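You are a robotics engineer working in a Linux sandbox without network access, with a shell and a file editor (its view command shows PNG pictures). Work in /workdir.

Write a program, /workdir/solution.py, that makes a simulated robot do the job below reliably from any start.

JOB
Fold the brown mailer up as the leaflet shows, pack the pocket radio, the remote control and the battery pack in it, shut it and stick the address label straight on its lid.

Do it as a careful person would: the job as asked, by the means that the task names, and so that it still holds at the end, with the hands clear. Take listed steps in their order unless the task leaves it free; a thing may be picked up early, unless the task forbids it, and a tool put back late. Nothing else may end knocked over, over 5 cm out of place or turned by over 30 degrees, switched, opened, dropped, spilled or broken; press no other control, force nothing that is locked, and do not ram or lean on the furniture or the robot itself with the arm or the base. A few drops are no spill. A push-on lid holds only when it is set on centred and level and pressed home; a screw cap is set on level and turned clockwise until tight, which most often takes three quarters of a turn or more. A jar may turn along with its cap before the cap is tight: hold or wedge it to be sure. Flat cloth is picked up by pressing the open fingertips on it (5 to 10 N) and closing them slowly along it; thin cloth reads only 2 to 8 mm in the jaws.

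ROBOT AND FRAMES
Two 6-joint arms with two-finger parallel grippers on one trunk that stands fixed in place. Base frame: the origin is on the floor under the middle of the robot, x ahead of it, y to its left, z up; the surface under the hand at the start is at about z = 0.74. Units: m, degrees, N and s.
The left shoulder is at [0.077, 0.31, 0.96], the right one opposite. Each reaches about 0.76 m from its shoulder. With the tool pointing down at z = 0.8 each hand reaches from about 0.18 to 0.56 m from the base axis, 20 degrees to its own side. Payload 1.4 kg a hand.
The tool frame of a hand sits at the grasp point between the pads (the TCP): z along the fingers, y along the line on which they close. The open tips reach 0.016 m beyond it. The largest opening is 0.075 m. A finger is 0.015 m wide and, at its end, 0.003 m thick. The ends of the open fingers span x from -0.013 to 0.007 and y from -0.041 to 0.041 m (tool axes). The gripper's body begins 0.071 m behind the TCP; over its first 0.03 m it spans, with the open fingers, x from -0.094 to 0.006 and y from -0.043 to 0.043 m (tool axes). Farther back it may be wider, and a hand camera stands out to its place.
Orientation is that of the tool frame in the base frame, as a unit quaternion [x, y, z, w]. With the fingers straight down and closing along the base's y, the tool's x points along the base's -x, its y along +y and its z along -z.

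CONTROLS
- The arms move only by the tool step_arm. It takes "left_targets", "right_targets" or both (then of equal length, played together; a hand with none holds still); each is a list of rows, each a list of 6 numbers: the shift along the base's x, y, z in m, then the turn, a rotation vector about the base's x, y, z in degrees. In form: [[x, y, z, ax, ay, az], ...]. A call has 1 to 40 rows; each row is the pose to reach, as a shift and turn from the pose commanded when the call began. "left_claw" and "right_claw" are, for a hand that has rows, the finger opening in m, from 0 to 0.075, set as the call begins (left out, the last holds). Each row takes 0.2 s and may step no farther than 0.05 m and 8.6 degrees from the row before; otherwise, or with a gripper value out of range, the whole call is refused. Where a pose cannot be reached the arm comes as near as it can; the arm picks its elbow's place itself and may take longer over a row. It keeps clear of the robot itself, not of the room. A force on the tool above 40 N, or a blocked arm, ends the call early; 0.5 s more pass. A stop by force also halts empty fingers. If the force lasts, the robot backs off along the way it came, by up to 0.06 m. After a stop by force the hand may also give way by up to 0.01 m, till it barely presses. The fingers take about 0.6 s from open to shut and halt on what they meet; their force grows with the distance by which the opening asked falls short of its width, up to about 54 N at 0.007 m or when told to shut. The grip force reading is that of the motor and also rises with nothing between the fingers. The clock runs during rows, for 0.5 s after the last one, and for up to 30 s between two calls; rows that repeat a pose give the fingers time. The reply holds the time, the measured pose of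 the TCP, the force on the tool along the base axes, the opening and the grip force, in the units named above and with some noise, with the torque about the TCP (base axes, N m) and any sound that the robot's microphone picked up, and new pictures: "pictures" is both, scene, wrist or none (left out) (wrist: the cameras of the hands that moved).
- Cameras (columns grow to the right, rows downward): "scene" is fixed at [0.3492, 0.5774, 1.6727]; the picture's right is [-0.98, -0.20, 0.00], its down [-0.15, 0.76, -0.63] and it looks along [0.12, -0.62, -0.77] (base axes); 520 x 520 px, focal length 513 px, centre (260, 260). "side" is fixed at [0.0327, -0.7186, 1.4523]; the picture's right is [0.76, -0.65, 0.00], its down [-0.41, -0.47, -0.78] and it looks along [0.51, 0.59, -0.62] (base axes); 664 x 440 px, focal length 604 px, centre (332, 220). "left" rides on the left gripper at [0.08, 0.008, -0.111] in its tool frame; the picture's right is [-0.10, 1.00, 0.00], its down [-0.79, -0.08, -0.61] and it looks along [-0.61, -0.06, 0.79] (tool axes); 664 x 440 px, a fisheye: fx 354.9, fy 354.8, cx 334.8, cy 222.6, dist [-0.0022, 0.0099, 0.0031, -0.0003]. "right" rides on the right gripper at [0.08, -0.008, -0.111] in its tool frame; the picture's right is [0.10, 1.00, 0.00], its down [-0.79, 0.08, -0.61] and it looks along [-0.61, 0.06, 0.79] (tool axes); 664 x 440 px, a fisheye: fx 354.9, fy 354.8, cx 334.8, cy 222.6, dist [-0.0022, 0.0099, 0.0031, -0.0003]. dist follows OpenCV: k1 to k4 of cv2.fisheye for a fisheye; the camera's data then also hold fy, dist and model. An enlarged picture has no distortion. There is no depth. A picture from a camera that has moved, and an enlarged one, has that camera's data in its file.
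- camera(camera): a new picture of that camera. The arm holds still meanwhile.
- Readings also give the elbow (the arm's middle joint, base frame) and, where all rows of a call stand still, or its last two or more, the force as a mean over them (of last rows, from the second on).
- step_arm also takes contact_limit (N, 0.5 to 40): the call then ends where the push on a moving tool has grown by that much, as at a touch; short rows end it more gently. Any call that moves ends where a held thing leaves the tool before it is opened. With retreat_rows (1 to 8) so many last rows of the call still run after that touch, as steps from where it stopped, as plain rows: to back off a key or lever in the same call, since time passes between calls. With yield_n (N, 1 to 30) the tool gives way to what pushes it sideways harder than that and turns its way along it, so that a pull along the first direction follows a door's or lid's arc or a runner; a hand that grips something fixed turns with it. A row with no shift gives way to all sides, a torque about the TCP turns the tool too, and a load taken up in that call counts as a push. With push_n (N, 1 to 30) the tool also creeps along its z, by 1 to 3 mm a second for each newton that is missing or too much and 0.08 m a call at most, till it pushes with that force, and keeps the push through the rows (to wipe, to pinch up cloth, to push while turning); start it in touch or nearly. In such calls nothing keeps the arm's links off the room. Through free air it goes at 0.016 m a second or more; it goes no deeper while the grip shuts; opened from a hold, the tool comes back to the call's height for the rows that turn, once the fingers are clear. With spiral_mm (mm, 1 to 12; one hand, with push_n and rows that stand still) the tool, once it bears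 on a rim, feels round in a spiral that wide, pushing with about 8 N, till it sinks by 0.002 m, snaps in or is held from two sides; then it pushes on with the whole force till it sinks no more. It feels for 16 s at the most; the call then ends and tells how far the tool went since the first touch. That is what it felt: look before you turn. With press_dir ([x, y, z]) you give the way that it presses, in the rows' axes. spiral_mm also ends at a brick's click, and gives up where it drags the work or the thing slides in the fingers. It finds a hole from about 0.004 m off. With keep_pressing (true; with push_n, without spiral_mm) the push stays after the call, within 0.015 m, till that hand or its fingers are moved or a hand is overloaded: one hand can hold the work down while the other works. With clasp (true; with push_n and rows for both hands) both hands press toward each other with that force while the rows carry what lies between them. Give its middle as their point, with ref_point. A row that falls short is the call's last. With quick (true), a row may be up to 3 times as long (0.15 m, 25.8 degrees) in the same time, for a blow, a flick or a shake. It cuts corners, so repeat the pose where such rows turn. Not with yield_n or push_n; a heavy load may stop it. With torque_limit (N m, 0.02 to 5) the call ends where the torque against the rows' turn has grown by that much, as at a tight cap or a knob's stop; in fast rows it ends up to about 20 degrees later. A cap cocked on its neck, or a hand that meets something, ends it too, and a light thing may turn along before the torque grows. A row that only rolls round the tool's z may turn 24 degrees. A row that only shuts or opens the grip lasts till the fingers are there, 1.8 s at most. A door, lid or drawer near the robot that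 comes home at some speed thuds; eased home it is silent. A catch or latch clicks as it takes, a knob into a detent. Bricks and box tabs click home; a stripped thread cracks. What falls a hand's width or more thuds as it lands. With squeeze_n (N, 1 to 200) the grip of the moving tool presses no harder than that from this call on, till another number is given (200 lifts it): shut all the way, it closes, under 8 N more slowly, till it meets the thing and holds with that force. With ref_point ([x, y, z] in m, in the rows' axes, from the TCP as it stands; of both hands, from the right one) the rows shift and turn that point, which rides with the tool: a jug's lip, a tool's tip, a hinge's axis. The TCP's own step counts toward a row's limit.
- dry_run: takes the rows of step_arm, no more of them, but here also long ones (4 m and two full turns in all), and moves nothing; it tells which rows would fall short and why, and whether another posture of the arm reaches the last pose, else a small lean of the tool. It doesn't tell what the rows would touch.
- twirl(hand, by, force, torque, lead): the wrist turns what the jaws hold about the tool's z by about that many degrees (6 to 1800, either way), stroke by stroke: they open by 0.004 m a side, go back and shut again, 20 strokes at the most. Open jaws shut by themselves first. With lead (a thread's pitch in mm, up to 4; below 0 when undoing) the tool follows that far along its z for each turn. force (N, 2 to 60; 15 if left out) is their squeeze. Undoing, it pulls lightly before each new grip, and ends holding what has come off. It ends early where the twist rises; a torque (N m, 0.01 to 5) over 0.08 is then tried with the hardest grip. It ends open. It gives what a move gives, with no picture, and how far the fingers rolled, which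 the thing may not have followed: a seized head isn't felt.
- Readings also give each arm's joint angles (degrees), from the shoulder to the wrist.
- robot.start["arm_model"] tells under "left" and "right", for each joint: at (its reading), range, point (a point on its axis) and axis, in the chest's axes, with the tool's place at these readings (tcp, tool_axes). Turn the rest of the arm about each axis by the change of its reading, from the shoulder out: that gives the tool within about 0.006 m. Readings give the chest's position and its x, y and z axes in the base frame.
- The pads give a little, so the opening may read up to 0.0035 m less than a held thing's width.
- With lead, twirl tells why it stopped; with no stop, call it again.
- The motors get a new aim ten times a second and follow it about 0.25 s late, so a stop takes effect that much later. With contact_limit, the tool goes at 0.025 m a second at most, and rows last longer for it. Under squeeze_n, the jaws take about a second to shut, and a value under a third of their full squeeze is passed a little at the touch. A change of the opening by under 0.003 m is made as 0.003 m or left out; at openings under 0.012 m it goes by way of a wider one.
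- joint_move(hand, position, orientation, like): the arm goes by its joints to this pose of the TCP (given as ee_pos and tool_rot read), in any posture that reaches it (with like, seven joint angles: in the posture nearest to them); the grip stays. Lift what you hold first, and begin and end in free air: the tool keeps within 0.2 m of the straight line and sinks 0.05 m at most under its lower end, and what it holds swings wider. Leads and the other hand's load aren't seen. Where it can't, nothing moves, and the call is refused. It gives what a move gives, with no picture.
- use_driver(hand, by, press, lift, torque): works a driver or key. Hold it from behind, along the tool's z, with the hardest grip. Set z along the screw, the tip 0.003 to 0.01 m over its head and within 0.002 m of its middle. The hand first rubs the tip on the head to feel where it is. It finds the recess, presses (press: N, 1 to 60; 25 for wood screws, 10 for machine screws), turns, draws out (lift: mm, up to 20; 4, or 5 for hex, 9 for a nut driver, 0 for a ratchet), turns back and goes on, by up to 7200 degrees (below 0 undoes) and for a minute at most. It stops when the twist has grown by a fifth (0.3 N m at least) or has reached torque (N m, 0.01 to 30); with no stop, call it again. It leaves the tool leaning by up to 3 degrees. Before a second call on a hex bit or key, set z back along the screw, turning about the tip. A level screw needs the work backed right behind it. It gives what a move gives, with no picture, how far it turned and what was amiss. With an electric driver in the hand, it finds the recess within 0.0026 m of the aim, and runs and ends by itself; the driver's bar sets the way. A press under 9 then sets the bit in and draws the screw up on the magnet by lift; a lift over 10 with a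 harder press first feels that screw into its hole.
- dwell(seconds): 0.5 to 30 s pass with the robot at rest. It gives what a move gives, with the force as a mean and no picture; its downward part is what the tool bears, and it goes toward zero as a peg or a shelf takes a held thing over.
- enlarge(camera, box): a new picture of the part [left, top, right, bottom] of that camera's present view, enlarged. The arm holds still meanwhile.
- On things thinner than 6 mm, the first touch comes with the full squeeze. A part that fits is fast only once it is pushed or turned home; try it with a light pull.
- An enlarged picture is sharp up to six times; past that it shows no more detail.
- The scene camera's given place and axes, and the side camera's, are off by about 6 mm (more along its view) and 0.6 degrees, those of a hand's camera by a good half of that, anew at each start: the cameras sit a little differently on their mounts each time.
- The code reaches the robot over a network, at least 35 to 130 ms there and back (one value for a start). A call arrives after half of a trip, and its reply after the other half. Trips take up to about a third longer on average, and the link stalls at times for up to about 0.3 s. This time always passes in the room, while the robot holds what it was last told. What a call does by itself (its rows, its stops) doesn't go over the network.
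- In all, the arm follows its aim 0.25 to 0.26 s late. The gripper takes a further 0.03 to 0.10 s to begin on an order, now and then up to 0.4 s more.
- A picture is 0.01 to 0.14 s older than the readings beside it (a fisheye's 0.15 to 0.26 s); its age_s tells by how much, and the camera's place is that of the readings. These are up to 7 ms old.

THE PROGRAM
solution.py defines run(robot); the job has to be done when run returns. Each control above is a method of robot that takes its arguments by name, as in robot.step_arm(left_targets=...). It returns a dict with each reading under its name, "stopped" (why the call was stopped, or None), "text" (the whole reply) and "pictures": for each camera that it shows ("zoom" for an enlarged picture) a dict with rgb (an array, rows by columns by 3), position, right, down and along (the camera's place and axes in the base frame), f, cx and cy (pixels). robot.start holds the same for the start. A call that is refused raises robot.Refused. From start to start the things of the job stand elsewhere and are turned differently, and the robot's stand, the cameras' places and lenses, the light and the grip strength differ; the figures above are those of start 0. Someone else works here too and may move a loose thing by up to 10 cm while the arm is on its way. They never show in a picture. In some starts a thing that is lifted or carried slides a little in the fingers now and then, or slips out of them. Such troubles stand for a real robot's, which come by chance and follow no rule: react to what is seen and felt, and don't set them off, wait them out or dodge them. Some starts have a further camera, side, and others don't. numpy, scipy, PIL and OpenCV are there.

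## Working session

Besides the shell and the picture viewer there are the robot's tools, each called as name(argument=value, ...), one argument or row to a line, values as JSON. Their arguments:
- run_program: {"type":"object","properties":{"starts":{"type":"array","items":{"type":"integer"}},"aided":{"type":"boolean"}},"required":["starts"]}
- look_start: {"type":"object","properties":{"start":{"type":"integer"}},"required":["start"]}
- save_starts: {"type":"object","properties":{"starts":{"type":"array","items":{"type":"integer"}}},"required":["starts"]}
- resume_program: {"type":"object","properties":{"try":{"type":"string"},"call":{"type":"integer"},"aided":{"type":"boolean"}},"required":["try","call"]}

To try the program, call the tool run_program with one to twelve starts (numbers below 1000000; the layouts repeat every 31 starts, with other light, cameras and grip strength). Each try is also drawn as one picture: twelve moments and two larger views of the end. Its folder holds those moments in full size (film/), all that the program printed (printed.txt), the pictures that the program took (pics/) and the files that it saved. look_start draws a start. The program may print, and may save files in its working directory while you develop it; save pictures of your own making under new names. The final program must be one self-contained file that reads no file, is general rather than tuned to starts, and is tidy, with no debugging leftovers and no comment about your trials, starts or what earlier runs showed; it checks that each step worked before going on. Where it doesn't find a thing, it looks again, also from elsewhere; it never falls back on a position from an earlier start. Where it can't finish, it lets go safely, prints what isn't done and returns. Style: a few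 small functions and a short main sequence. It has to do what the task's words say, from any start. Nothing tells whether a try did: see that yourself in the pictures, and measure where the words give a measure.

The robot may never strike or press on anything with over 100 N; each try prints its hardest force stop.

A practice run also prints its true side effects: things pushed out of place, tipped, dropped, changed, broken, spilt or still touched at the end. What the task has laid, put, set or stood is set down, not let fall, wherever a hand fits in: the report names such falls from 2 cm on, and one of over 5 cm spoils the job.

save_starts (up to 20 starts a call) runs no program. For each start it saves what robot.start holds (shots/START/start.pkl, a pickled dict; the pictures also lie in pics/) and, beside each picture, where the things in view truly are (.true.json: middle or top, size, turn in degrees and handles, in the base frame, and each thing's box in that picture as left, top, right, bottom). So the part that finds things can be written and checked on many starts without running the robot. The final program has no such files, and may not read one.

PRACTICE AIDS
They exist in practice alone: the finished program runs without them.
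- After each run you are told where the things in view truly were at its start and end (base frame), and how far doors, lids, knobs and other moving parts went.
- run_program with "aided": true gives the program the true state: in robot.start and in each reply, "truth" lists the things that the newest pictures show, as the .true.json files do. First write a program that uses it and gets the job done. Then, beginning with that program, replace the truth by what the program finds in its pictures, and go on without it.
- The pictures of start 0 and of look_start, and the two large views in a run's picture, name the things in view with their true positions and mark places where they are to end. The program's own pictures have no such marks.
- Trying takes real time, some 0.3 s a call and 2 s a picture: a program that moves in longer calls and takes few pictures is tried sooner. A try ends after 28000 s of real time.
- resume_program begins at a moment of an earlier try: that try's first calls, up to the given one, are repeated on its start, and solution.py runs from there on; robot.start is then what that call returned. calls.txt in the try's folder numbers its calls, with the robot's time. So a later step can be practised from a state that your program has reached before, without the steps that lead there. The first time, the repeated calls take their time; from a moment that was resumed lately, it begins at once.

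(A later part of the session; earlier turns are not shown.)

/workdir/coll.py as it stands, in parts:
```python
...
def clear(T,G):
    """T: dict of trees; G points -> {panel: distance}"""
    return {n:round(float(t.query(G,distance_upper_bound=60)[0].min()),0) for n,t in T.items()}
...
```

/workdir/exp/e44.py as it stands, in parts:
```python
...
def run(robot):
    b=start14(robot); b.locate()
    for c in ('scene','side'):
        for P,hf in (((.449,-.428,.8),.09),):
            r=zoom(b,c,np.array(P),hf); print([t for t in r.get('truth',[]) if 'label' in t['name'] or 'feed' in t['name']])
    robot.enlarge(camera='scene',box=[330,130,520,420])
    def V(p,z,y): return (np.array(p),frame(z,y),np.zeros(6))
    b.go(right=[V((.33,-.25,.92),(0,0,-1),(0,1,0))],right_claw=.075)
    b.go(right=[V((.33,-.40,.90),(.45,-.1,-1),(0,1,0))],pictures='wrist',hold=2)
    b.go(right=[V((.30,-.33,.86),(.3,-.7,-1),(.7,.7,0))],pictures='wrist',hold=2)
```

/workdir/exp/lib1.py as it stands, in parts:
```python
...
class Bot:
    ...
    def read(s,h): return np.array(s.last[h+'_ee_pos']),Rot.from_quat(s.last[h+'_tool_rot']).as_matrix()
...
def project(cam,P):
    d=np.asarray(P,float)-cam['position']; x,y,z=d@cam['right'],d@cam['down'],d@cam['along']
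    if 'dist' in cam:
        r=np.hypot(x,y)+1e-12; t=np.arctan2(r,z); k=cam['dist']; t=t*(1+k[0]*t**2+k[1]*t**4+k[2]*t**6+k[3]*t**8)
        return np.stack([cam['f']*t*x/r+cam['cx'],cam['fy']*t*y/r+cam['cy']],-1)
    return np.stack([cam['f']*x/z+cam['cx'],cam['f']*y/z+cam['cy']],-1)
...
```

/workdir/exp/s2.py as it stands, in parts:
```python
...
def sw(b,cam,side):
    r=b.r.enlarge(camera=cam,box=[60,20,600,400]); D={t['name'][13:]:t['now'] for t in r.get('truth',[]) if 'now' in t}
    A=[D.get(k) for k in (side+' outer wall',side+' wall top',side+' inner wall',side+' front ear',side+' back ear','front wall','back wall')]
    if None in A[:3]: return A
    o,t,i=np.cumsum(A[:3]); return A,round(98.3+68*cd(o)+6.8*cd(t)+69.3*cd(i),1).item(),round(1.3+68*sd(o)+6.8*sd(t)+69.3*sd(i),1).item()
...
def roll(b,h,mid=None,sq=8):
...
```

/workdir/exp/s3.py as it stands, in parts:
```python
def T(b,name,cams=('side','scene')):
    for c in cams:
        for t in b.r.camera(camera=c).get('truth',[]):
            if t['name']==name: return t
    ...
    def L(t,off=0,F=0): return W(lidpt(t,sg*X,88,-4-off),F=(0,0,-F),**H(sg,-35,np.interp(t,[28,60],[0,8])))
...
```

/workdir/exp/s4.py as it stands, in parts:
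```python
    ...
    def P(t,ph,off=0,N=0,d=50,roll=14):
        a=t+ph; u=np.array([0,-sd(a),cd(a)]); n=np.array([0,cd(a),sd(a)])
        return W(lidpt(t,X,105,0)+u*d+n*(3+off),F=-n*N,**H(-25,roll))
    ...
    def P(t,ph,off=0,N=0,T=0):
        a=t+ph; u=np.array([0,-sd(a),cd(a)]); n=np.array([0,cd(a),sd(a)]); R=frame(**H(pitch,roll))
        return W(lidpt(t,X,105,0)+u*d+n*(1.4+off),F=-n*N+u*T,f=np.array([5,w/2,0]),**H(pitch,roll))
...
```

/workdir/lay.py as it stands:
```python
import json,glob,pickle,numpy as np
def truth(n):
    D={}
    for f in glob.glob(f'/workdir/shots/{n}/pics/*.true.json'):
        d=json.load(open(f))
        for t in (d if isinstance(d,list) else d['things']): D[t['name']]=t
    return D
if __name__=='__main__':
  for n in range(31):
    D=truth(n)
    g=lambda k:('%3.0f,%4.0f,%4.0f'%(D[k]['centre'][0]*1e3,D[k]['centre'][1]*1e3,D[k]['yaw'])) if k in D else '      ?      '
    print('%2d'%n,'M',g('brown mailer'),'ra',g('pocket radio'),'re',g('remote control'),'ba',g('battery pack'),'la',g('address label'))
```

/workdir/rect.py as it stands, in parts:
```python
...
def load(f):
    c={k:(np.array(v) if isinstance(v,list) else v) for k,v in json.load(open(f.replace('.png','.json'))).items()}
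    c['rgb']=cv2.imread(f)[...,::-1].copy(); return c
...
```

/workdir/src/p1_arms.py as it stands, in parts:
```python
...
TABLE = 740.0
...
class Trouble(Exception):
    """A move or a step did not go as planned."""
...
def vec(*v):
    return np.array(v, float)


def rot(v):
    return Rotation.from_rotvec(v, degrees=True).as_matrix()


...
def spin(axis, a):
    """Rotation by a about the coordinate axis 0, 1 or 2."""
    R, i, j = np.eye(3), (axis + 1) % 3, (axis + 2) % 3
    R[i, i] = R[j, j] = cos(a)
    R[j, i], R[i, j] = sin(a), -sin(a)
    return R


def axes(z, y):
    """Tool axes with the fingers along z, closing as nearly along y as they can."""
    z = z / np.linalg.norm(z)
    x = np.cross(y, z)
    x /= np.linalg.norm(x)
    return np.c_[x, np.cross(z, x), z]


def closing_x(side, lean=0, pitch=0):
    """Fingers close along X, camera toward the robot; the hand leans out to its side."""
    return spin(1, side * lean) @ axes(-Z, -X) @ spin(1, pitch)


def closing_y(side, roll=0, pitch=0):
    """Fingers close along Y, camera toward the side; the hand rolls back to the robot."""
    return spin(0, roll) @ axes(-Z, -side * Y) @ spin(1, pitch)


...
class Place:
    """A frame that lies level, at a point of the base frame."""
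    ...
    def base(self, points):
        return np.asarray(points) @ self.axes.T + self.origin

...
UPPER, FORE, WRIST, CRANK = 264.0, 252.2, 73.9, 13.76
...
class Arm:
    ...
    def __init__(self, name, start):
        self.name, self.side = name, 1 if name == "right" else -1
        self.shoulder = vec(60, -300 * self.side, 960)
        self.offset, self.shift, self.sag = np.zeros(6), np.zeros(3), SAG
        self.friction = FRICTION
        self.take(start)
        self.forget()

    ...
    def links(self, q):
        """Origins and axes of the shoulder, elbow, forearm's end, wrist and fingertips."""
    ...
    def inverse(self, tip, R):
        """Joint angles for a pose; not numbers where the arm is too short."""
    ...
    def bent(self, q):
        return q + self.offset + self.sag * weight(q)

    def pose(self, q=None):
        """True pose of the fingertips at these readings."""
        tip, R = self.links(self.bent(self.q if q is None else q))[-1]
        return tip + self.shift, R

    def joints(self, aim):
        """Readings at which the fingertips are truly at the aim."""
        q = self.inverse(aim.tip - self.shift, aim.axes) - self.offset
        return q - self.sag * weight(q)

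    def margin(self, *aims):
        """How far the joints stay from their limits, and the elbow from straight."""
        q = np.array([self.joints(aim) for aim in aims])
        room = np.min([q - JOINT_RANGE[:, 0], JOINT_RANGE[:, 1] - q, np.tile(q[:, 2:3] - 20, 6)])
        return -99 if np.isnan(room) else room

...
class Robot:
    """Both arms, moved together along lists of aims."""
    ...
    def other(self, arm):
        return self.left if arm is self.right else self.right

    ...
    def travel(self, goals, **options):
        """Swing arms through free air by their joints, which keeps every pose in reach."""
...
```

```bash
cd /workdir && cat > src/p2_eyes.py <<'E'


# ---------------------------------------------------------------- shapes

def rectangle(length, width):
    return [(a * length / 2, b * width / 2) for a, b in ((-1, -1), (1, -1), (1, 1), (-1, 1))]


def mailer_panels():
    """Each panel's parent, a point and the direction of its hinge, and its outline when flat."""
    def both_halves(half):
        return half + [(-x, y) for x, y in half[::-1]]

    ear = [(95, 57), (142, 57.5), (145, 60), (145, 104), (120, 119), (95, 120)]
    panels = {
        "base": (None, (0, 0), (1, 0), rectangle(196.6, 108)),
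        "front": ("base", (0, -54), (-1, 0), both_halves([(3, -112), (7, -114.5), (10, -121.5), (95, -121.5), (95, -54)])),
        "back": ("base", (0, 54), (1, 0), both_halves([(95, 54), (95, 122.2)])),
        "lid": ("back", (0, 122.2), (1, 0), both_halves([(87.3, 122.2), (87.3, 227.4)])),
        "flap": ("lid", (0, 227.4), (1, 0), both_halves([(83, 227.4), (83, 271), (80.5, 280), (74, 286.5), (65, 289)]))}
    right = {
        "front ear": ("front", 95, [(x, -y) for x, y in ear]),
        "back ear": ("back", 95, ear),
        "outer": ("base", 98.3, [(98.3, -55), (166.3, -55), (166.3, 55), (98.3, 55)]),
        "top": ("outer", 166.3, [(166.3, -51.5), (173.1, -51.5), (173.1, 51.5), (166.3, 51.5)]),
        "inner": ("top", 173.1, [(173.1, -51.5), (240, -48.5), (240, 48.5), (173.1, 51.5)]),
        "wing": ("lid", 87.3, [(87.3, 125), (104, 128.5), (120, 138), (135, 151.5), (147, 168), (147, 199), (87.3, 219.5)])}
    for (name, (parent, hinge, outline)), (word, s) in product(right.items(), (("left", -1), ("right", 1))):
        panels[f"{word} {name}"] = (parent if parent in panels else f"{word} {parent}", (s * hinge, 0), (0, -s),
                                    [(s * x, y) for x, y in outline])
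    return panels


class Sheet:
    """Hinged panels of one tint; its state is its place and the angle of each fold."""

    def __init__(self, tint, panels, height, thickness=0.0):
        self.tint, self.panels, self.height, self.thickness = tint, panels, height, thickness
        self.state = dict.fromkeys(["x", "y", "yaw", *panels], 0.0)
        samples = []
        for k, (*_, outline) in enumerate(panels.values()):
            for a, b in zip(np.array(outline), np.roll(outline, -1, 0)):
                length = np.linalg.norm(b - a)
                samples += [(k, *(a + t * (b - a)), 0, *(b - a) / length, 0)
                            for t in np.linspace(0, 1, int(length / 6) + 2)[:-1]]
        self.owner, self.points, self.along = np.split(np.array(samples), [1, 4], 1)
        self.owner = self.owner.ravel().astype(int)

    @classmethod
    def plain(cls, tint, length, width, height):
        return cls(tint, {"face": (None, (0, 0), (1, 0), rectangle(length, width))}, height)

    @property
    def place(self):
        return Place(self.state["x"], self.state["y"], self.state["yaw"])

    def put(self, x, y, yaw):
        self.state.update(x=x, y=y, yaw=yaw)
        return self.place

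    def posed(self, state, points=None):
        """Points round all panels in the base frame, with the axes of the panel of each."""
        frames = {None: (spin(2, state["yaw"]), vec(state["x"], state["y"], TABLE + self.height))}
        for name, (parent, hinge, (a, b), _) in self.panels.items():
            R, origin = frames[parent]
            folded = R @ spin(abs(b), (a + b) * state[name])
            frames[name] = folded, origin + (R - folded) @ vec(*hinge, 0)
        R, origin = (np.array([frames[name][i] for name in self.panels])[self.owner] for i in (0, 1))
        return np.einsum("nij,nj->ni", R, self.points if points is None else points) + origin, R

    def draw(self, pixels, shape):
        mask = np.zeros(shape, np.uint8)
        for k in range(len(self.panels)):
            cv2.fillPoly(mask, [np.round((pixels[self.owner == k] - .5) * 8).astype(np.int32)], 1, shift=3)
        return mask


def block(low, high):
    return np.array(list(product(*zip(low, high))), float)


def hull_parts(arm, whole):
    """Corners of the convex parts that enclose a gripper, or the whole lower arm."""
    _, elbow, forearm, wrist, (tip, R) = arm.links(arm.bent(arm.q))
    finger = np.r_[block((-7, -1, 1), (7, 4, 1)), block((-93, -1, -70), (7, 24, -70))] + Y * arm.opening / 2
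    parts = [finger, finger * vec(1, -1, 1), block((-97, -62, -101), (8, 62, -68))]
    if whole:
        parts += [block((-74, -30, -215), (-14, 30, -100)), block((-18, -22, -152), (96, 22, -116))]
    parts = [part @ R.T + tip for part in parts]
    if whole:
        parts += [block(low, high) @ axes_.T + origin for (origin, axes_), low, high in (
            (wrist, (-94, -32, -32), (32, 32, 32)), (forearm, (-34, -38, -34), (34, 38, 74)),
            (elbow, (-34, -34, -40), (34, 34, FORE)))]
    return [part + arm.shift for part in parts]


# ---------------------------------------------------------------- pictures

CHROMA = {"brown": (.145, .23), "red": (1.15, 0), "blue": (-.75, -.6)}    # log R/G, log G/B, against the table


def sample(image, pixels):
    x, y = (pixels - .5).astype(np.float32).reshape(len(pixels), -1, 2).transpose(2, 0, 1)
    return cv2.remap(image, x, y, cv2.INTER_LINEAR).reshape(pixels.shape[:-1])


def disc(radius):
    return cv2.getStructuringElement(cv2.MORPH_ELLIPSE, (2 * int(radius) + 1,) * 2)


class View:
    """A picture from a hand's camera, and where that camera truly was."""

    def __init__(self, robot, arm, picture=None):
        self.lens = picture or robot.link.camera(camera=arm.name)["pictures"][arm.name]
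        self.arm, self.q, self.nudge = arm, arm.q, np.zeros(6)
        tip, R = arm.read
        self.mount = (R.T @ (np.array(self.lens["position"]) * 1e3 - tip),
                      R.T @ np.array([self.lens[key] for key in ("right", "down", "along")]).T)
        self.locate()
        logs = np.log(cv2.GaussianBlur(self.lens["rgb"].astype(np.float32), (0, 0), .9) + 8)
        self.light, self.chroma = logs.mean(-1), logs[..., :2] - logs[..., 1:]
        grey = (abs(self.chroma - (.03, .06)) < (.1, .11)).all(-1) & (self.light > 4.4)
        self.chroma -= np.median(self.chroma[grey], 0) if grey.any() else 0
        self.clear = np.ones_like(self.light)
        self.clear[[0, -1]] = self.clear[:, [0, -1]] = 0
        for part in hull_parts(arm, False) + hull_parts(robot.other(arm), True):
            if ((part - self.position) @ self.axes[:, 2]).max() > 0:
                lines = np.linspace(part[:, None], part[None], 7).reshape(-1, 3)
                lines = lines[(lines - self.position) @ self.axes[:, 2] > 0]
                cv2.fillConvexPoly(self.clear, cv2.convexHull(self.project(lines).astype(np.int32)), 0)
        self.clear = cv2.erode(self.clear, disc(6))

    def locate(self):
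        tip, R = self.arm.pose(self.q)
        self.position = tip + R @ (self.mount[0] + self.arm.mounting[:3])
        self.axes = R @ rot(self.arm.mounting[3:]) @ self.mount[1]

    def project(self, points):
        seen = (points - self.position - self.nudge[:3]) @ (self.axes @ rot(self.nudge[3:]))
        radius = np.linalg.norm(seen[..., :2], axis=-1, keepdims=True) + 1e-9
        angle = np.minimum(np.arctan2(radius, seen[..., 2:]), 1.7)
        angle *= np.polyval([*self.lens["dist"][::-1], 1], angle ** 2)
        return seen[..., :2] * angle / radius * (self.lens["f"], self.lens["fy"]) + (self.lens["cx"], self.lens["cy"])

    def tint(self, name):
        """How much each pixel looks like that colour, from 0 to 1."""
        if name == "white":
            light = cv2.morphologyEx(self.light, cv2.MORPH_CLOSE, disc(5))
            return np.clip((np.exp(light) - 50) / 130, 0, 1) * (1 - self.tint("brown"))
        a, b = vec(*CHROMA[name]) / np.sum(np.square(CHROMA[name]))
        along, across = self.chroma @ np.float32([a, b]), self.chroma @ np.float32([-b, a])
        return np.clip(np.minimum(along, 3.5 - 1.5 * along) - np.maximum(0, 3 * abs(across) - .75), 0, 1)

    def outline(self, sheet, state):
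        """Which of a sheet's points lie on its outline here, on which face, and which way is out."""
        points, R = sheet.posed(state)
        pixels = self.project(points)
        out = (self.project(points + np.einsum("nij,nj->ni", R, sheet.along)) - pixels) @ [[0, 1], [-1, 0]]
        size = np.linalg.norm(out, axis=1, keepdims=True)
        out /= size + 1e-9
        mask = sheet.draw(pixels, self.light.shape).astype(np.float32)
        covered = sample(mask, pixels[:, None] + vec(-7, -3, 3, 7)[:, None] * out[:, None]) > .5
        ahead, behind = covered[:, 2:].any(1), covered[:, :2].any(1)
        picks = (ahead != behind) & (size[:, 0] > .25) & (sample(self.clear, pixels) > .5)
        out[ahead] *= -1
        face = np.sign(((self.project(points + R[..., 2]) - pixels) * out).sum(1))
        return picks, sheet.points + np.outer(face * sheet.thickness / 2, Z), out

    def edges(self, sheet, state, tint, reach):
        """Look across a sheet's outline for where its tint ends."""
        picks, local, out = self.outline(sheet, state)
        pixels = self.project(sheet.posed(state, local)[0])
        steps = np.arange(-reach - 3, reach + 3.1, .5)
        across = pixels[:, None] + steps[:, None] * out[:, None]
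        profile = sample(tint, across)
        drop = (profile[:, :-12] - profile[:, 12:] + profile[:, 4:-8] - profile[:, 8:-4]) / 2
        drop *= sample(self.clear, across[:, 6:-6])
        best = np.argmax(drop * (1 - .3 * abs(steps[6:-6]) / (reach + 3)), 1)
        found = picks & (drop.max(1) > .25)
        return found, local, out[found], (pixels + steps[6:-6][best, None] * out)[found], picks.sum()


def misfit(view, sheet, state, edges):
    found, local, out, pixels, _ = edges
    return ((view.project(sheet.posed(state, local)[0][found]) - pixels) * out).sum(1)


def solve(residual, values, mean, spread, scale):
    """One round of robust least squares, with a normal prior on each value."""
    errors = residual(values)
    slopes = np.array([residual(values + 1e-3 * d) - errors for d in np.diag(spread)]).T * 1e3
    step = np.zeros(len(values))
    for _ in range(5):
        weighted = slopes.T * .25 / (1 + ((errors + slopes @ step) / scale) ** 2)
        step = np.linalg.solve(weighted @ slopes + np.eye(len(values)), (mean - values) / spread - weighted @ errors)
    return values + step * spread


def climb(sheet, views, tints, spread):
    """Move each uncertain value to where the sheet covers most of its tint and least else."""
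    gains = [((tint - .5) * view.clear)[::2, ::2] for view, tint in zip(views, tints)]

    def cover(state):
        points = sheet.posed(state)[0]
        return sum((gain * sheet.draw(view.project(points) / 2, gain.shape)).sum() for view, gain in zip(views, gains))

    state = dict(sheet.state)
    for size, name in product((.5, .25, .12), spread):
        if size * spread[name] > 1:
            trials = [{**state, name: state[name] + k * size * spread[name]} for k in range(-4, 5)]
            state = max(trials, key=lambda s: cover(s) - 12 * ((s[name] - sheet.state[name]) / spread[name]) ** 2)
    return state


def fit(sheet, views, spread, loose=(1.5, .35), reaches=(12, 8, 5, 3)):
    """Set a sheet's state by its outline in the views; returns the share of the outline that fits."""
    tints, n = [view.tint(sheet.tint) for view in views], len(spread)
    sizes = np.r_[list(spread.values()), np.tile(np.repeat(loose, 3), len(views))]
    mean = np.r_[[sheet.state[name] for name in spread], np.zeros(6 * len(views))]
    start = climb(sheet, views, tints, spread)
    values = np.r_[[start[name] for name in spread], mean[n:]]

    def apply(values):
        sheet.state.update(zip(spread, map(float, values)))
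        for view, nudge in zip(views, values[n:].reshape(-1, 6)):
            view.nudge = nudge

    def residual(values):
        apply(values)
        return np.concatenate([misfit(view, sheet, sheet.state, view.found) for view in views])

    for reach in reaches:
        apply(values)
        for view, tint in zip(views, tints):
            view.found = view.edges(sheet, sheet.state, tint, reach)
        values = solve(residual, values, mean, sizes, max(1, reach / 4))
    return (abs(residual(values)) < 2).sum() / max(20, sum(view.found[-1] for view in views))


def search(sheet, views, low, high, yaws, cell):
    """Put a flat sheet where it best matches a map of its level; returns how well, up to 1."""
    xs, ys = (np.arange(a, b, cell) for a, b in zip(low, high))
    grid = np.stack(np.meshgrid(xs, ys, [TABLE + sheet.height]), -1)[:, :, 0]
    total = count = 0
    for view in views:
        pixels = view.project(grid)
        seen = sample(view.clear, pixels)
        signs = keys(sample(view.light, pixels), cell) if sheet.tint == "keys" else sample(view.tint(sheet.tint), pixels)
        total, count = total + seen * (2 * signs - 1), count + seen
    plan = (total / np.maximum(count, 1)).astype(np.float32)
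    half = int((np.linalg.norm(sheet.points, axis=1).max() + 12) / cell)
    scores = []
    for yaw in yaws:
        pixels = sheet.posed(dict.fromkeys(sheet.state, 0) | {"yaw": yaw})[0][:, :2] / cell + half + .5
        mask = sheet.draw(pixels, (2 * half + 1,) * 2).astype(np.float32)
        rim = cv2.dilate(mask, disc(max(2, 8 / cell))) - mask
        match = cv2.filter2D(plan, -1, mask / mask.sum() - rim / rim.sum(), borderType=cv2.BORDER_CONSTANT) / 2
        scores.append((*cv2.minMaxLoc(match)[1::2], yaw))
    score, (i, j), yaw = max(scores)
    sheet.put(xs[i], ys[j], yaw)
    return score
E
sed -i 's/        self.friction = FRICTION$/        self.friction, self.mounting = FRICTION, np.zeros(6)/' src/p1_arms.py
cat > dev.py <<'E'
import pickle,glob,sys,time
for f in sorted(glob.glob('/workdir/src/p*.py')): exec(compile(open(f).read(),f,'exec'))
from lay import truth
np.set_printoptions(precision=2,suppress=True,linewidth=170)
class Still:
    def __init__(s,n): s.start=pickle.load(open(f'/workdir/shots/{n}/start.pkl','rb'))
def start(n):
    r=Robot(Still(n)); return r,[View(r,a,r.link.start['pictures'][a.name]) for a in r.arms]
def tile(ims,cols,fn='v/a.png',sc=1):
    ims=[cv2.resize(i,None,fx=sc,fy=sc,interpolation=cv2.INTER_AREA) for i in ims]; ims+=[ims[0]*0]*(-len(ims)%cols)
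    cv2.imwrite(fn,np.vstack([np.hstack(ims[i:i+cols]) for i in range(0,len(ims),cols)])[...,::-1])
E
cat > t.py <<'E'
from dev import *
ims=[]
for n in range(0,30):
    r,V=start(n); v=V[1]
    im=np.dstack([v.tint('brown')*255,np.maximum(v.tint('red'),v.tint('blue'))*255,(1-v.clear)*120+np.exp(v.light)*.4]); ims.append(im.astype(np.uint8))
tile(ims,6,sc=.36)
E
python3 t.py
```

```text
(no output)
```

View /workdir/v/a.png

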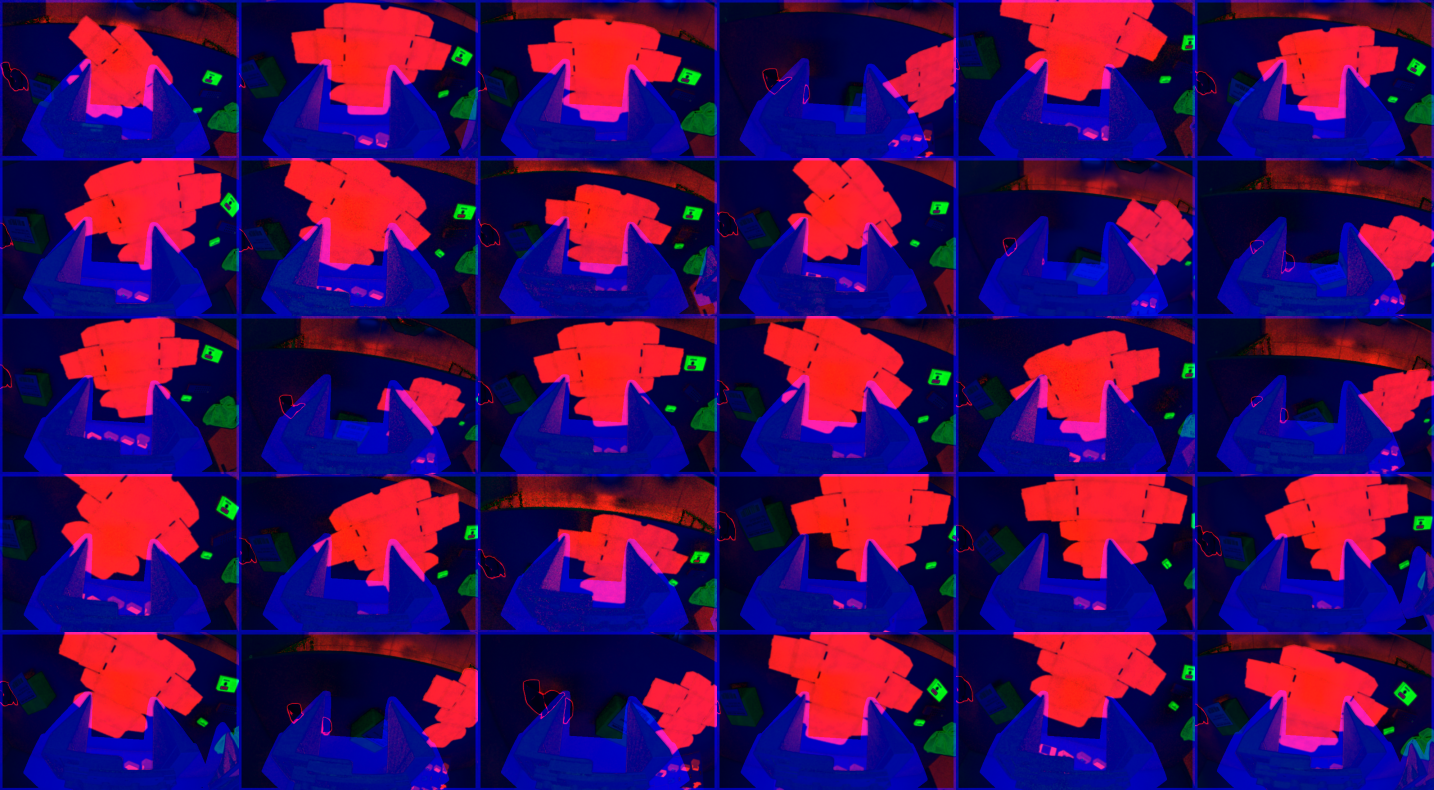

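```bash
cd /workdir && cat > t.py <<'E'
from dev import *
ims=[]
for n in range(0,31):
    r,V=start(n); T=truth(n); o=[]
    for nm,z in (('pocket radio',16),('battery pack',16),('remote control',16),('address label',75)):
        t=T[nm]; P=Place(t['centre'][0]*1e3,t['centre'][1]*1e3,t['yaw']); v=V[nm[0]=='a']
        g=np.stack(np.meshgrid(np.arange(-100,100.),np.arange(70,-70.,-1),[z]),-1)[:,:,0]; u=v.project(P.base(g))
        im=np.dstack([sample(v.lens['rgb'][...,c].astype(np.float32),u) for c in range(3)]).astype(np.uint8)
        if n in(1,2,3,5,7,8,12): ims.append(im)
        if nm[0] in'pb':
            c=np.dstack([sample(v.chroma[...,k],u) for k in (0,1)]).reshape(-1,2); k=(c[:,0]>.5) if nm[0]=='p' else (c[:,1]<-.35)
            if k.sum()>100: o.append(np.percentile(c[k],[25,50,75],axis=0).T.round(2).tolist())
    c=V[0].chroma.reshape(-1,2); k=(c[:,0]<-.3)&(c[:,1]>-.2)
    if n%4==0: print(n,o,np.median(c[k],0))
tile(ims,4,sc=1.4)
E
python3 t.py
```

```text
0 [[[0.83, 0.97, 1.02], [0.03, 0.04, 0.05]]] [-0.56 -0.08]
4 [[[0.91, 1.01, 1.06], [0.03, 0.05, 0.06]], [[-0.62, -0.48, -0.38], [-0.58, -0.52, -0.46]]] [-0.52 -0.07]
8 [[[0.84, 0.89, 0.93], [0.01, 0.02, 0.03]], [[-0.59, -0.45, -0.36], [-0.55, -0.5, -0.45]]] [-0.53 -0.07]
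12 [[[0.83, 0.89, 0.93], [0.01, 0.02, 0.04]], [[-0.56, -0.46, -0.4], [-0.56, -0.53, -0.46]]] [-0.57 -0.08]
16 [[[0.89, 0.95, 1.0], [0.01, 0.03, 0.05]], [[-0.51, -0.45, -0.35], [-0.56, -0.52, -0.45]]] [-0.53 -0.08]
20 [[[0.89, 1.02, 1.07], [0.05, 0.06, 0.09]], [[-0.61, -0.51, -0.43], [-0.57, -0.53, -0.46]]] [-0.52 -0.07]
24 [[[0.87, 0.92, 0.96], [0.01, 0.03, 0.04]], [[-0.51, -0.4, -0.32], [-0.54, -0.5, -0.44]]] [-0.53 -0.08]
28 [[[0.88, 0.93, 0.98], [0.01, 0.02, 0.04]], [[-0.54, -0.45, -0.36], [-0.54, -0.51, -0.44]]] [-0.53 -0.08]
```

View /workdir/v/a.png

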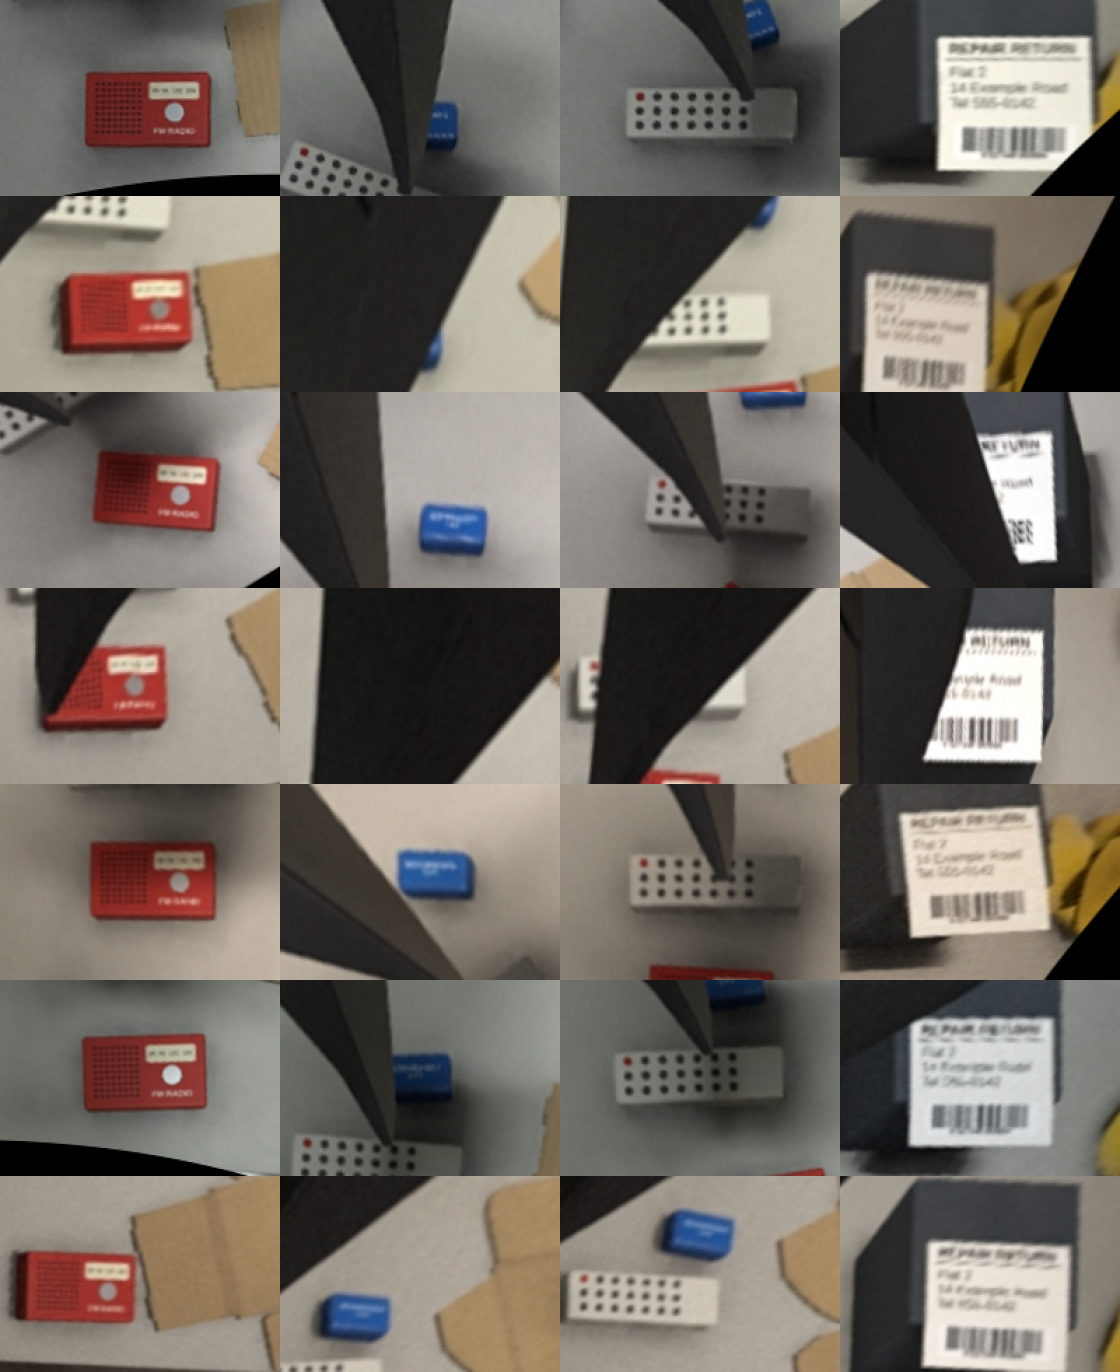

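```bash
cd /workdir && python3 - <<'E'
s=open('src/p2_eyes.py').read()
s=s.replace('"red": (1.15, 0), "blue": (-.75, -.6)}','"red": (.85, .03), "blue": (-.42, -.47)}')
s=s.replace('''        signs = keys(sample(view.light, pixels), cell) if sheet.tint == "keys" else sample(view.tint(sheet.tint), pixels)
        total, count = total + seen * (2 * signs - 1), count + seen''','''        total, count = total + seen * (2 * sample(view.tint(sheet.tint), pixels) - 1), count + seen''')
s=s.replace('''        if name == "white":''','''        if name == "keys":
            return np.clip((cv2.morphologyEx(self.light, cv2.MORPH_CLOSE, disc(10)) - self.light) / .8, 0, 1)
        if name == "white":''')
s=s.replace('(tint - .5) * view.clear','(tint - .55) * view.clear')
s=s.replace('''def hull_parts(arm, whole):
    """Corners of the convex parts that enclose a gripper, or the whole lower arm."""
    _, elbow, forearm, wrist, (tip, R) = arm.links(arm.bent(arm.q))
    finger = np.r_[block((-7, -1, 1), (7, 4, 1)), block((-93, -1, -70), (7, 24, -70))] + Y * arm.opening / 2
    parts = [finger, finger * vec(1, -1, 1), block((-97, -62, -101), (8, 62, -68))]
    if whole:
        parts += [block((-74, -30, -215), (-14, 30, -100)), block((-18, -22, -152), (96, 22, -116))]
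    parts = [part @ R.T + tip for part in parts]
    if whole:
        parts += [block(low, high) @ axes_.T + origin for (origin, axes_), low, high in (
            (wrist, (-94, -32, -32), (32, 32, 32)), (forearm, (-34, -38, -34), (34, 38, 74)),
            (elbow, (-34, -34, -40), (34, 34, FORE)))]
    return [part + arm.shift for part in parts]
''','''def hulls(arm, q, opening):
    """Corners of convex parts round an arm: fingers, rail, motor, camera, wrist and forearm."""
    _, elbow, forearm, wrist, hand = arm.links(arm.bent(q))
    finger = np.r_[block((-7, -1, 1), (7, 4, 1)), block((-93, -1, -70), (7, 24, -70))] + Y * opening / 2
    parts = [(hand, finger), (hand, finger * vec(1, -1, 1)), (hand, block((-97, -50, -101), (8, 50, -72))),
             (hand, block((-74, -30, -215), (-14, 30, -100))), (hand, block((-18, -22, -152), (96, 22, -116))),
             (wrist, block((-94, -32, -32), (32, 32, 32))), (forearm, block((-34, -38, -34), (34, 38, 74))),
             (elbow, block((-34, -34, -40), (34, 34, FORE)))]
    return [corners @ R.T + origin + arm.shift for (origin, R), corners in parts]
''')
s=s.replace('''        for part in hull_parts(arm, False) + hull_parts(robot.other(arm), True):''','''        other = robot.other(arm)
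        for part in hulls(arm, arm.q, arm.opening)[:3] + hulls(other, other.q, other.opening):''')
open('src/p2_eyes.py','w').write(s)
E
cat > src/p3_survey.py <<'E'


# ---------------------------------------------------------------- calibration

STAGE = Place(370, -45, -90)


def survey_poses(side):
    """Poses over the table that vary every joint; both hands can take them at once."""
    return [STAGE.aim((side * x, y, z), tool) for x, y, z, tool in (
        (130, -30, 190, closing_x(side, 15, -5)),
        (110, 30, 130, closing_x(side, 50, -10)),
        (110, 70, 125, closing_y(side, -12, -32)),
        (110, -60, 125, closing_y(side, -10, -15)),
        (100, 20, 135, closing_y(side, 38, -15)),
        (120, -10, 125, closing_x(side, 20, -35)),
        (130, -20, 140, closing_x(side, 8, 12)))]
E
cat > t.py <<'E'
from dev import *
from scipy.spatial import cKDTree
r,V=start(14)
def dense(parts): return np.concatenate([np.linspace(p[:,None],p[None],6).reshape(-1,3) for p in parts])
for a,b in zip(survey_poses(-1),survey_poses(1)):
    H=[dense(hulls(arm,arm.joints(x),75)) for arm,x in zip(r.arms,(a,b))]
    A=np.concatenate(H); low=A[A[:,2]<880]
    print(r.left.joints(a).round(),r.right.joints(b).round(),round(r.left.margin(a)),round(r.right.margin(b)),'gap',cKDTree(H[0]).query(H[1])[0].min().round(),'minx',A[A[:,2]<900][:,0].min().round() if (A[:,2]<900).any() else '', 'minz',A[:,2].min().round())
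for n in range(31):
    s=Still(n).start; print(np.round(s['left_ee_pos'],2),np.round(s['right_ee_pos'],2),end=';')
E
python3 t.py
```

```text
[28. 14. 97. 57. 79. 30.] [ 14.   8. 105.  59.  77.  16.] 31 29 gap 177.0 minx  minz 918.0
[ 15.  22. 117.  11.  47.  31.] [  0.  22. 115.  26.  41.  12.] 45 39 gap 163.0 minx 375.0 minz 837.0
[ 23.  42.  70.  64.  56. -63.] [ 12.  38.  77.  69.  56. -76.] 24 19 gap 132.0 minx 396.0 minz 852.0
[ 39.  22.  99.  56.  72. -49.] [ 26.  13. 111.  57.  72. -63.] 32 31 gap 70.0 minx 266.0 minz 855.0
[ 48.  10. 127.   5. 106. -52.] [ 35.  -3. 141.   1.  97. -63.] 48 34 gap 42.0 minx 295.0 minz 847.0
[ 35.   1. 135.   4.  96.  40.] [ 18.  -8. 144.   4.  85.  26.] 40 31 gap 159.0 minx 215.0 minz 846.0
[27. 36. 78. 72. 78. 26.] [15. 30. 89. 71. 79. 14.] 16 17 gap 152.0 minx 343.0 minz 872.0
[0.27 0.45 0.96] [ 0.29 -0.16  1.02];[0.3  0.25 0.96] [ 0.27 -0.05  0.96];[0.28 0.44 0.99] [ 0.31 -0.13  0.96];[0.31 0.24 0.96] [ 0.29 -0.42  0.95];[0.27 0.03 0.96] [ 0.34 -0.21  0.96];[0.25 0.48 1.02] [ 0.31 -0.12  0.98];[0.28 0.43 1.01] [ 0.38 -0.22  0.96];[0.3  0.14 1.01] [ 0.3  -0.14  0.96];[0.33 0.27 0.96] [ 0.27 -0.06  1.01];[0.28 0.43 0.96] [ 0.32 -0.23  1.01];[0.33 0.21 0.98] [ 0.27 -0.45  0.98];[0.37 0.23 0.96] [ 0.28 -0.44  0.96];[0.28 0.43 0.96] [ 0.28 -0.19  1.02];[0.26 0.47 0.98] [ 0.27 -0.45  0.99];[0.26 0.46 0.96] [ 0.31 -0.12  0.98];[0.27 0.45 0.96] [ 0.3  -0.14  0.96];[0.32 0.23 0.96] [ 0.27 -0.05  0.96];[0.25 0.48 0.99] [ 0.27 -0.45  1.02];[0.28 0.44 0.98] [ 0.35 -0.18  0.96];[0.29 0.27 1.01] [ 0.27 -0.03  0.96];[0.35 0.25 0.96] [ 0.32 -0.1   0.96];[0.27 0.46 0.98] [ 0.37 -0.22  0.96];[0.28 0.18 1.02] [ 0.31 -0.12  0.96];[0.32 0.1  0.96] [ 0.29 -0.16  1.01];[0.32 0.22 0.96] [ 0.27 -0.04  0.98];[0.37 0.29 0.96] [ 0.3  -0.41  0.95];[0.28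 0.28 0.96] [ 0.3  -0.4   0.96];[0.27 0.29 1.02] [ 0.27 -0.02  0.96];[0.32 0.1  0.98] [ 0.33 -0.21  0.99];[0.35 0.19 0.96] [ 0.27 -0.06  0.96];[0.28 0.43 0.99] [ 0.33 -0.21  0.96];
```

```bash
cd /workdir && cat > t.py <<'E'
from dev import *
def tips(light,v):
    out=[]
    for s in(-1,1):
        u,w=v.project(v.arm.pose(v.q)[0]+v.arm.pose(v.q)[1]@vec(0,s*38.5,0)).astype(int)
        P=np.exp(light[w-25:w+25,u-25:u+25]); bg=np.median(P[:8]); dk=np.percentile(P[-12:],10)
        if bg<dk*2.2 or P[:8].std()>.12*bg: return None
        m=P<(bg+dk)/2; n,L=cv2.connectedComponents(m.astype(np.uint8)); k=np.bincount(L[-1][L[-1]>0]).argmax(); ys,xs=np.nonzero(L==k); t=ys<ys.min()+8
        out.append((xs[t].mean()+u-24.5,ys[t].mean()+w-24.5))
    return np.array(out)
D={'left':[],'right':[]}
for n in list(range(33))+[62,100,1000]:
    r,V=start(n)
    for v in V:
        t=tips(v.light,v)
        if t is not None:
            tip,R=v.arm.pose(v.q)
            D[v.arm.name].append(np.concatenate([least_squares(lambda p:v.project(tip+R@vec(*p,-1))-x,[0,0]).x for x in t]))
for k,d in D.items(): d=np.array(d); print(k,len(d),d.mean(0),d.std(0),np.median(d,0),(d[:,3]-d[:,1]).std())
E
python3 t.py; sed -n 1,12p runs/106_start14/calls.txt; ls runs/106_start14
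```

```text
left 5 [  4.11 -40.66   3.52  39.21] [1.82 1.54 1.96 1.11] [  3.34 -40.48   3.08  39.7 ] 1.5733518776171105
right 15 [  3.95 -39.2    4.06  38.9 ] [2.32 1.93 2.31 2.15] [  5.09 -39.14   4.7   38.69] 2.0136562531368236
1 4.4 s step_arm
2 5.5 s step_arm
3 7.3 s step_arm
4 8.9 s step_arm
5 11.3 s step_arm
6 14.8 s step_arm
7 17.0 s step_arm
8 18.8 s step_arm
9 18.8 s enlarge
10 18.9 s enlarge
11 20.5 s step_arm
12 21.9 s step_arm
calls.txt
film
film.png
pics
printed.txt
solution.py
state.pkl
```

```bash
cd /workdir && cat > src/p3_survey.py <<'E'


# ---------------------------------------------------------------- calibration

STAGE = Place(370, -45, -90)
SEEN_TIPS = np.array([[4, -39.2, -1], [4, 39.2, -1]])    # ends of the open fingers as a camera shows them
ARM_SPREAD = np.r_[[3] * 6, [1.8] * 3, [.35] * 3, [4] * 3, .6, .5, .8]


def survey_poses(side):
    """Poses over the table that vary every joint; both hands can take them at once."""
    return [STAGE.aim((side * x, y, z), tool) for x, y, z, tool in (
        (130, -30, 190, closing_x(side, 15, -5)),
        (110, 30, 130, closing_x(side, 50, -10)),
        (115, 70, 125, closing_y(side, -12, -32)),
        (120, -60, 125, closing_y(side, -10, -15)),
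        (125, 20, 135, closing_y(side, 38, -15)),
        (120, -10, 125, closing_x(side, 20, -35)),
        (130, -20, 140, closing_x(side, 8, 12)))]


def fingertip_pixels(views):
    """Where the open fingers end in a hand's pictures: the top of what is dark in all of them."""
    light, (tip, R) = np.exp(np.max([view.light for view in views], 0)), views[-1].arm.pose(views[-1].q)
    ends = []
    for u, v in views[-1].project(tip + SEEN_TIPS @ R.T).astype(int):
        patch = light[v - 25:v + 25, u - 25:u + 25]
        dark = patch < (np.median(patch[:8]) + np.percentile(patch[-12:], 10)) / 2
        labels = cv2.connectedComponents(dark.astype(np.uint8))[1]
        rows, columns = np.nonzero(labels == np.bincount(labels[-1], dark[-1]).argmax())
        top = rows < rows.min() + 8
        ends.append((columns[top].mean() + u - 24.5, rows[top].mean() + v - 24.5))
    return np.array(ends)


def adjust_arms(arms, mailer, views):
    """Find the arms' errors that make all views of the flat mailer agree; returns the worst misfit."""
    for view in views:
        view.nudge = np.zeros(6)
    last = {view.arm: view for view in views}
    ends = {arm: fingertip_pixels([view for view in views if view.arm is arm]) for arm in arms}

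    def misfits(values):
        for arm, part in zip(arms, values[3:].reshape(2, -1)):
            arm.offset, arm.mounting, arm.shift, sag = np.split(part, [6, 12, 15])
            arm.sag = SAG + np.r_[0, sag, 0, 0]
        mailer.put(*values[:3])
        for view in views:
            view.locate()
        return [misfit(view, mailer, mailer.state, view.found) for view in views]

    def residual(values):
        errors = [.3 * errors for errors in misfits(values)]
        for arm in arms:
            tip, R = arm.pose(last[arm].q)
            errors.append(2 * (last[arm].project(tip + SEEN_TIPS @ R.T) - ends[arm]).ravel())
        return np.concatenate(errors)

    values = mean = np.r_[mailer.place.pose, np.zeros(2 * len(ARM_SPREAD))]
    for scale in (30, 10, 5, 3, 2):
        values = solve(residual, values, mean, np.r_[40, 40, 10, ARM_SPREAD, ARM_SPREAD], scale)
    worst = max(np.median(abs(errors)) for errors in misfits(values))
    for arm in arms:
        arm.aim = Aim(*arm.pose(), np.zeros(6))
    return worst


def survey(robot, mailer):
    """Look at the flat mailer from many poses, and learn from that where the hands truly are."""
    views = []
    for aims in zip(survey_poses(-1), survey_poses(1)):
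        robot.travel(dict(zip(robot.arms, aims)), claw=75, rest=1)
        for arm in robot.arms:
            view = View(robot, arm)
            search(mailer, [view], (150, -550), (850, 450), range(-160, -19, 5), 5)
            if fit(mailer, [view], {}, (12, 3), (24, 16, 10, 6, 4, 3)) > .5 and view.found[0].sum() > 60:
                views.append(view)
    if min(sum(view.arm is arm for view in views) for arm in robot.arms) < 4:
        raise Trouble("the flat mailer was not seen well")
    if adjust_arms(robot.arms, mailer, views) > 2.5:
        raise Trouble("the views of the mailer do not agree")
E
cat > b <<'E'
#!/bin/bash
# ./b        -> final solution.py ;  ./b NAME -> with dv/base.py and dv/NAME.py appended
cd /workdir; cat src/p*.py > solution.py
if [ -n "$1" ]; then cat dv/base.py dv/$1.py >> solution.py; fi
python3 -m pyflakes solution.py 2>/dev/null | grep -v "redefinition\|unused" | head; python3 -c "import ast;ast.parse(open('solution.py').read())"; wc -l solution.py
E
chmod +x b; mkdir -p dv; cat > dv/base.py <<'E'


import pickle, time
np.set_printoptions(precision=1, suppress=True, linewidth=170)
class Link:
    def __init__(s, r): s.r=r; s.start=r.start; s.Refused=r.Refused; s.log=[]; s.truth={}; s.last=r.start; s.pics=0
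    def __getattr__(s, n):
        def f(**k):
            a=getattr(s.r,n)(**k); s.last=a; s.pics+=len(a.get('pictures') or ())
            s.log.append((n,k,{x:y for x,y in a.items() if x not in('pictures','text')}))
            if a.get('truth'): s.truth={t['name']:t for t in a['truth']}
            return a
        return f
E
cat > dv/cal.py <<'E'
def run(r):
    robot=Robot(Link(r)); mailer=Sheet('brown',mailer_panels(),1.35,2.7); keep=[]
    global adjust_arms,fit
    a0,f0=adjust_arms,fit
    def fit(sheet,views,*a):
        m=f0(sheet,views,*a); v=views[0]; print(v.arm.name[0],'%.2f'%m,v.found[0].sum(),v.nudge,sheet.place.pose,v.arm.inverse(*v.arm.told)-v.q-v.arm.lead)
        keep.append(dict(arm=v.arm.name,lens=v.lens,q=v.q,qc=v.arm.inverse(*v.arm.told),lead=v.arm.lead,read=v.arm.read,other=robot.other(v.arm).q,found=v.found,state=dict(sheet.state),nudge=v.nudge,m=m)); return m
    def adjust_arms(*a):
        w=a0(*a); print('worst',w); return w
    t=time.time()
    try: survey(robot,mailer)
    except Trouble as e: print(e)
    pickle.dump(keep,open('views.pkl','wb'))
    for a in robot.arms: print(a.offset,a.mounting,a.shift,a.sag)
    print(mailer.place.pose,time.time()-t,time.process_time())
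E
./b cal; python3 - <<'E'
from dev import *
for n in range(0,31,3):
    r,V=start(n); m=Sheet('brown',mailer_panels(),1.35,2.7); t=time.time(); v=V[1]
    s=search(m,[v],(150,-550),(850,450),range(-160,-19,5),5); t1=time.time(); f=fit(m,[v],{},(12,3),(24,16,10,6,4,3))
    T=truth(n)['brown mailer']; print(n,round(s,2),round(f,2),v.found[0].sum(),m.place.pose,T['centre'][:2],T['yaw'],v.nudge,round(t1-t,2),round(time.time()-t1,2))
E
```

```text
676 solution.py
0 0.42 0.13 52 [ 435. -100. -120.] [0.453, -0.14] -129.0 [-15.63  -0.32   7.24  -1.07  -1.16  -0.33] 0.07 0.03
3 0.47 0.99 159 [375. -35. -60.] [0.389, -0.014] -63.0 [  0.79 -26.     6.02   0.03   1.55  -0.3 ] 0.07 0.03
6 0.58 0.99 239 [ 415. -145.  -65.] [0.429, -0.142] -69.0 [-8.81 -6.23 -4.2  -2.14  0.8  -1.24] 0.07 0.03
9 0.61 0.99 226 [ 405. -155. -130.] [0.421, -0.152] -131.0 [-19.44  -9.29   5.6   -1.98   1.09  -1.14] 0.07 0.03
12 0.71 0.99 271 [ 330. -145.  -75.] [0.339, -0.135] -74.0 [-15.3  -10.98  -0.05  -1.99   1.53  -0.92] 0.07 0.03
15 0.56 0.98 196 [ 380. -105. -110.] [0.368, -0.13] -109.0 [ 9.14 24.87  5.51  1.49 -2.42 -1.45] 0.07 0.03
18 0.6 1.0 204 [ 365. -115. -125.] [0.362, -0.121] -125.0 [ 2.07  2.87  3.12  0.19 -0.45  0.83] 0.07 0.03
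21 0.55 0.99 231 [370. -95. -80.] [0.374, -0.118] -71.0 [-22.26  31.97   5.51  -1.23  -4.82   1.35] 0.07 0.03
24 0.58 0.99 210 [ 315.   25. -110.] [0.317, -0.011] -109.0 [-0.22 26.79  0.95 -0.85 -2.1  -3.3 ] 0.07 0.03
27 0.59 0.98 199 [ 315.   25. -105.] [0.314, 0.035] -102.0 [-3.77 -6.32  4.2  -0.49  0.16  1.18] 0.07 0.03
30 0.63 1.0 218 [ 405. -155.  -90.] [0.42, -0.148] -92.0 [-23.37  -7.85   0.8   -3.19   0.25   0.89] 0.07 0.03
```

```bash
cd /workdir && cat > t.py <<'E'
from dev import *
for reaches in ((24,16,10,6,4,3),(40,30,22,16,10,6,4,3),(30,30,20,20,12,8,5,3)):
  bad=[]
  for n in range(0,33):
    r,V=start(n)
    for v in V:
        m=Sheet('brown',mailer_panels(),1.35,2.7)
        s=search(m,[v],(150,-550),(850,450),range(-160,-19,5),5); f=fit(m,[v],{},(12,3),reaches)
        if f<.9 and s>.3: bad.append((n,v.arm.name[0],round(s,2),round(f,2),int(v.found[-1])))
  print(reaches,bad)
E
python3 t.py
```

```text
(24, 16, 10, 6, 4, 3) [(0, 'l', 0.35, np.float64(0.9), 135), (0, 'r', 0.42, np.float64(0.13), 216), (11, 'r', 0.48, np.float64(0.9), 173)]
(40, 30, 22, 16, 10, 6, 4, 3) [(11, 'r', 0.48, np.float64(0.9), 173)]
(30, 30, 20, 20, 12, 8, 5, 3) [(11, 'r', 0.48, np.float64(0.9), 172)]
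```

```bash
cd /workdir && sed -i 's/(24, 16, 10, 6, 4, 3)) > .5/(40, 30, 22, 16, 10, 6, 4, 3)) > .6/' src/p3_survey.py && ./b cal
```

```text
676 solution.py
```

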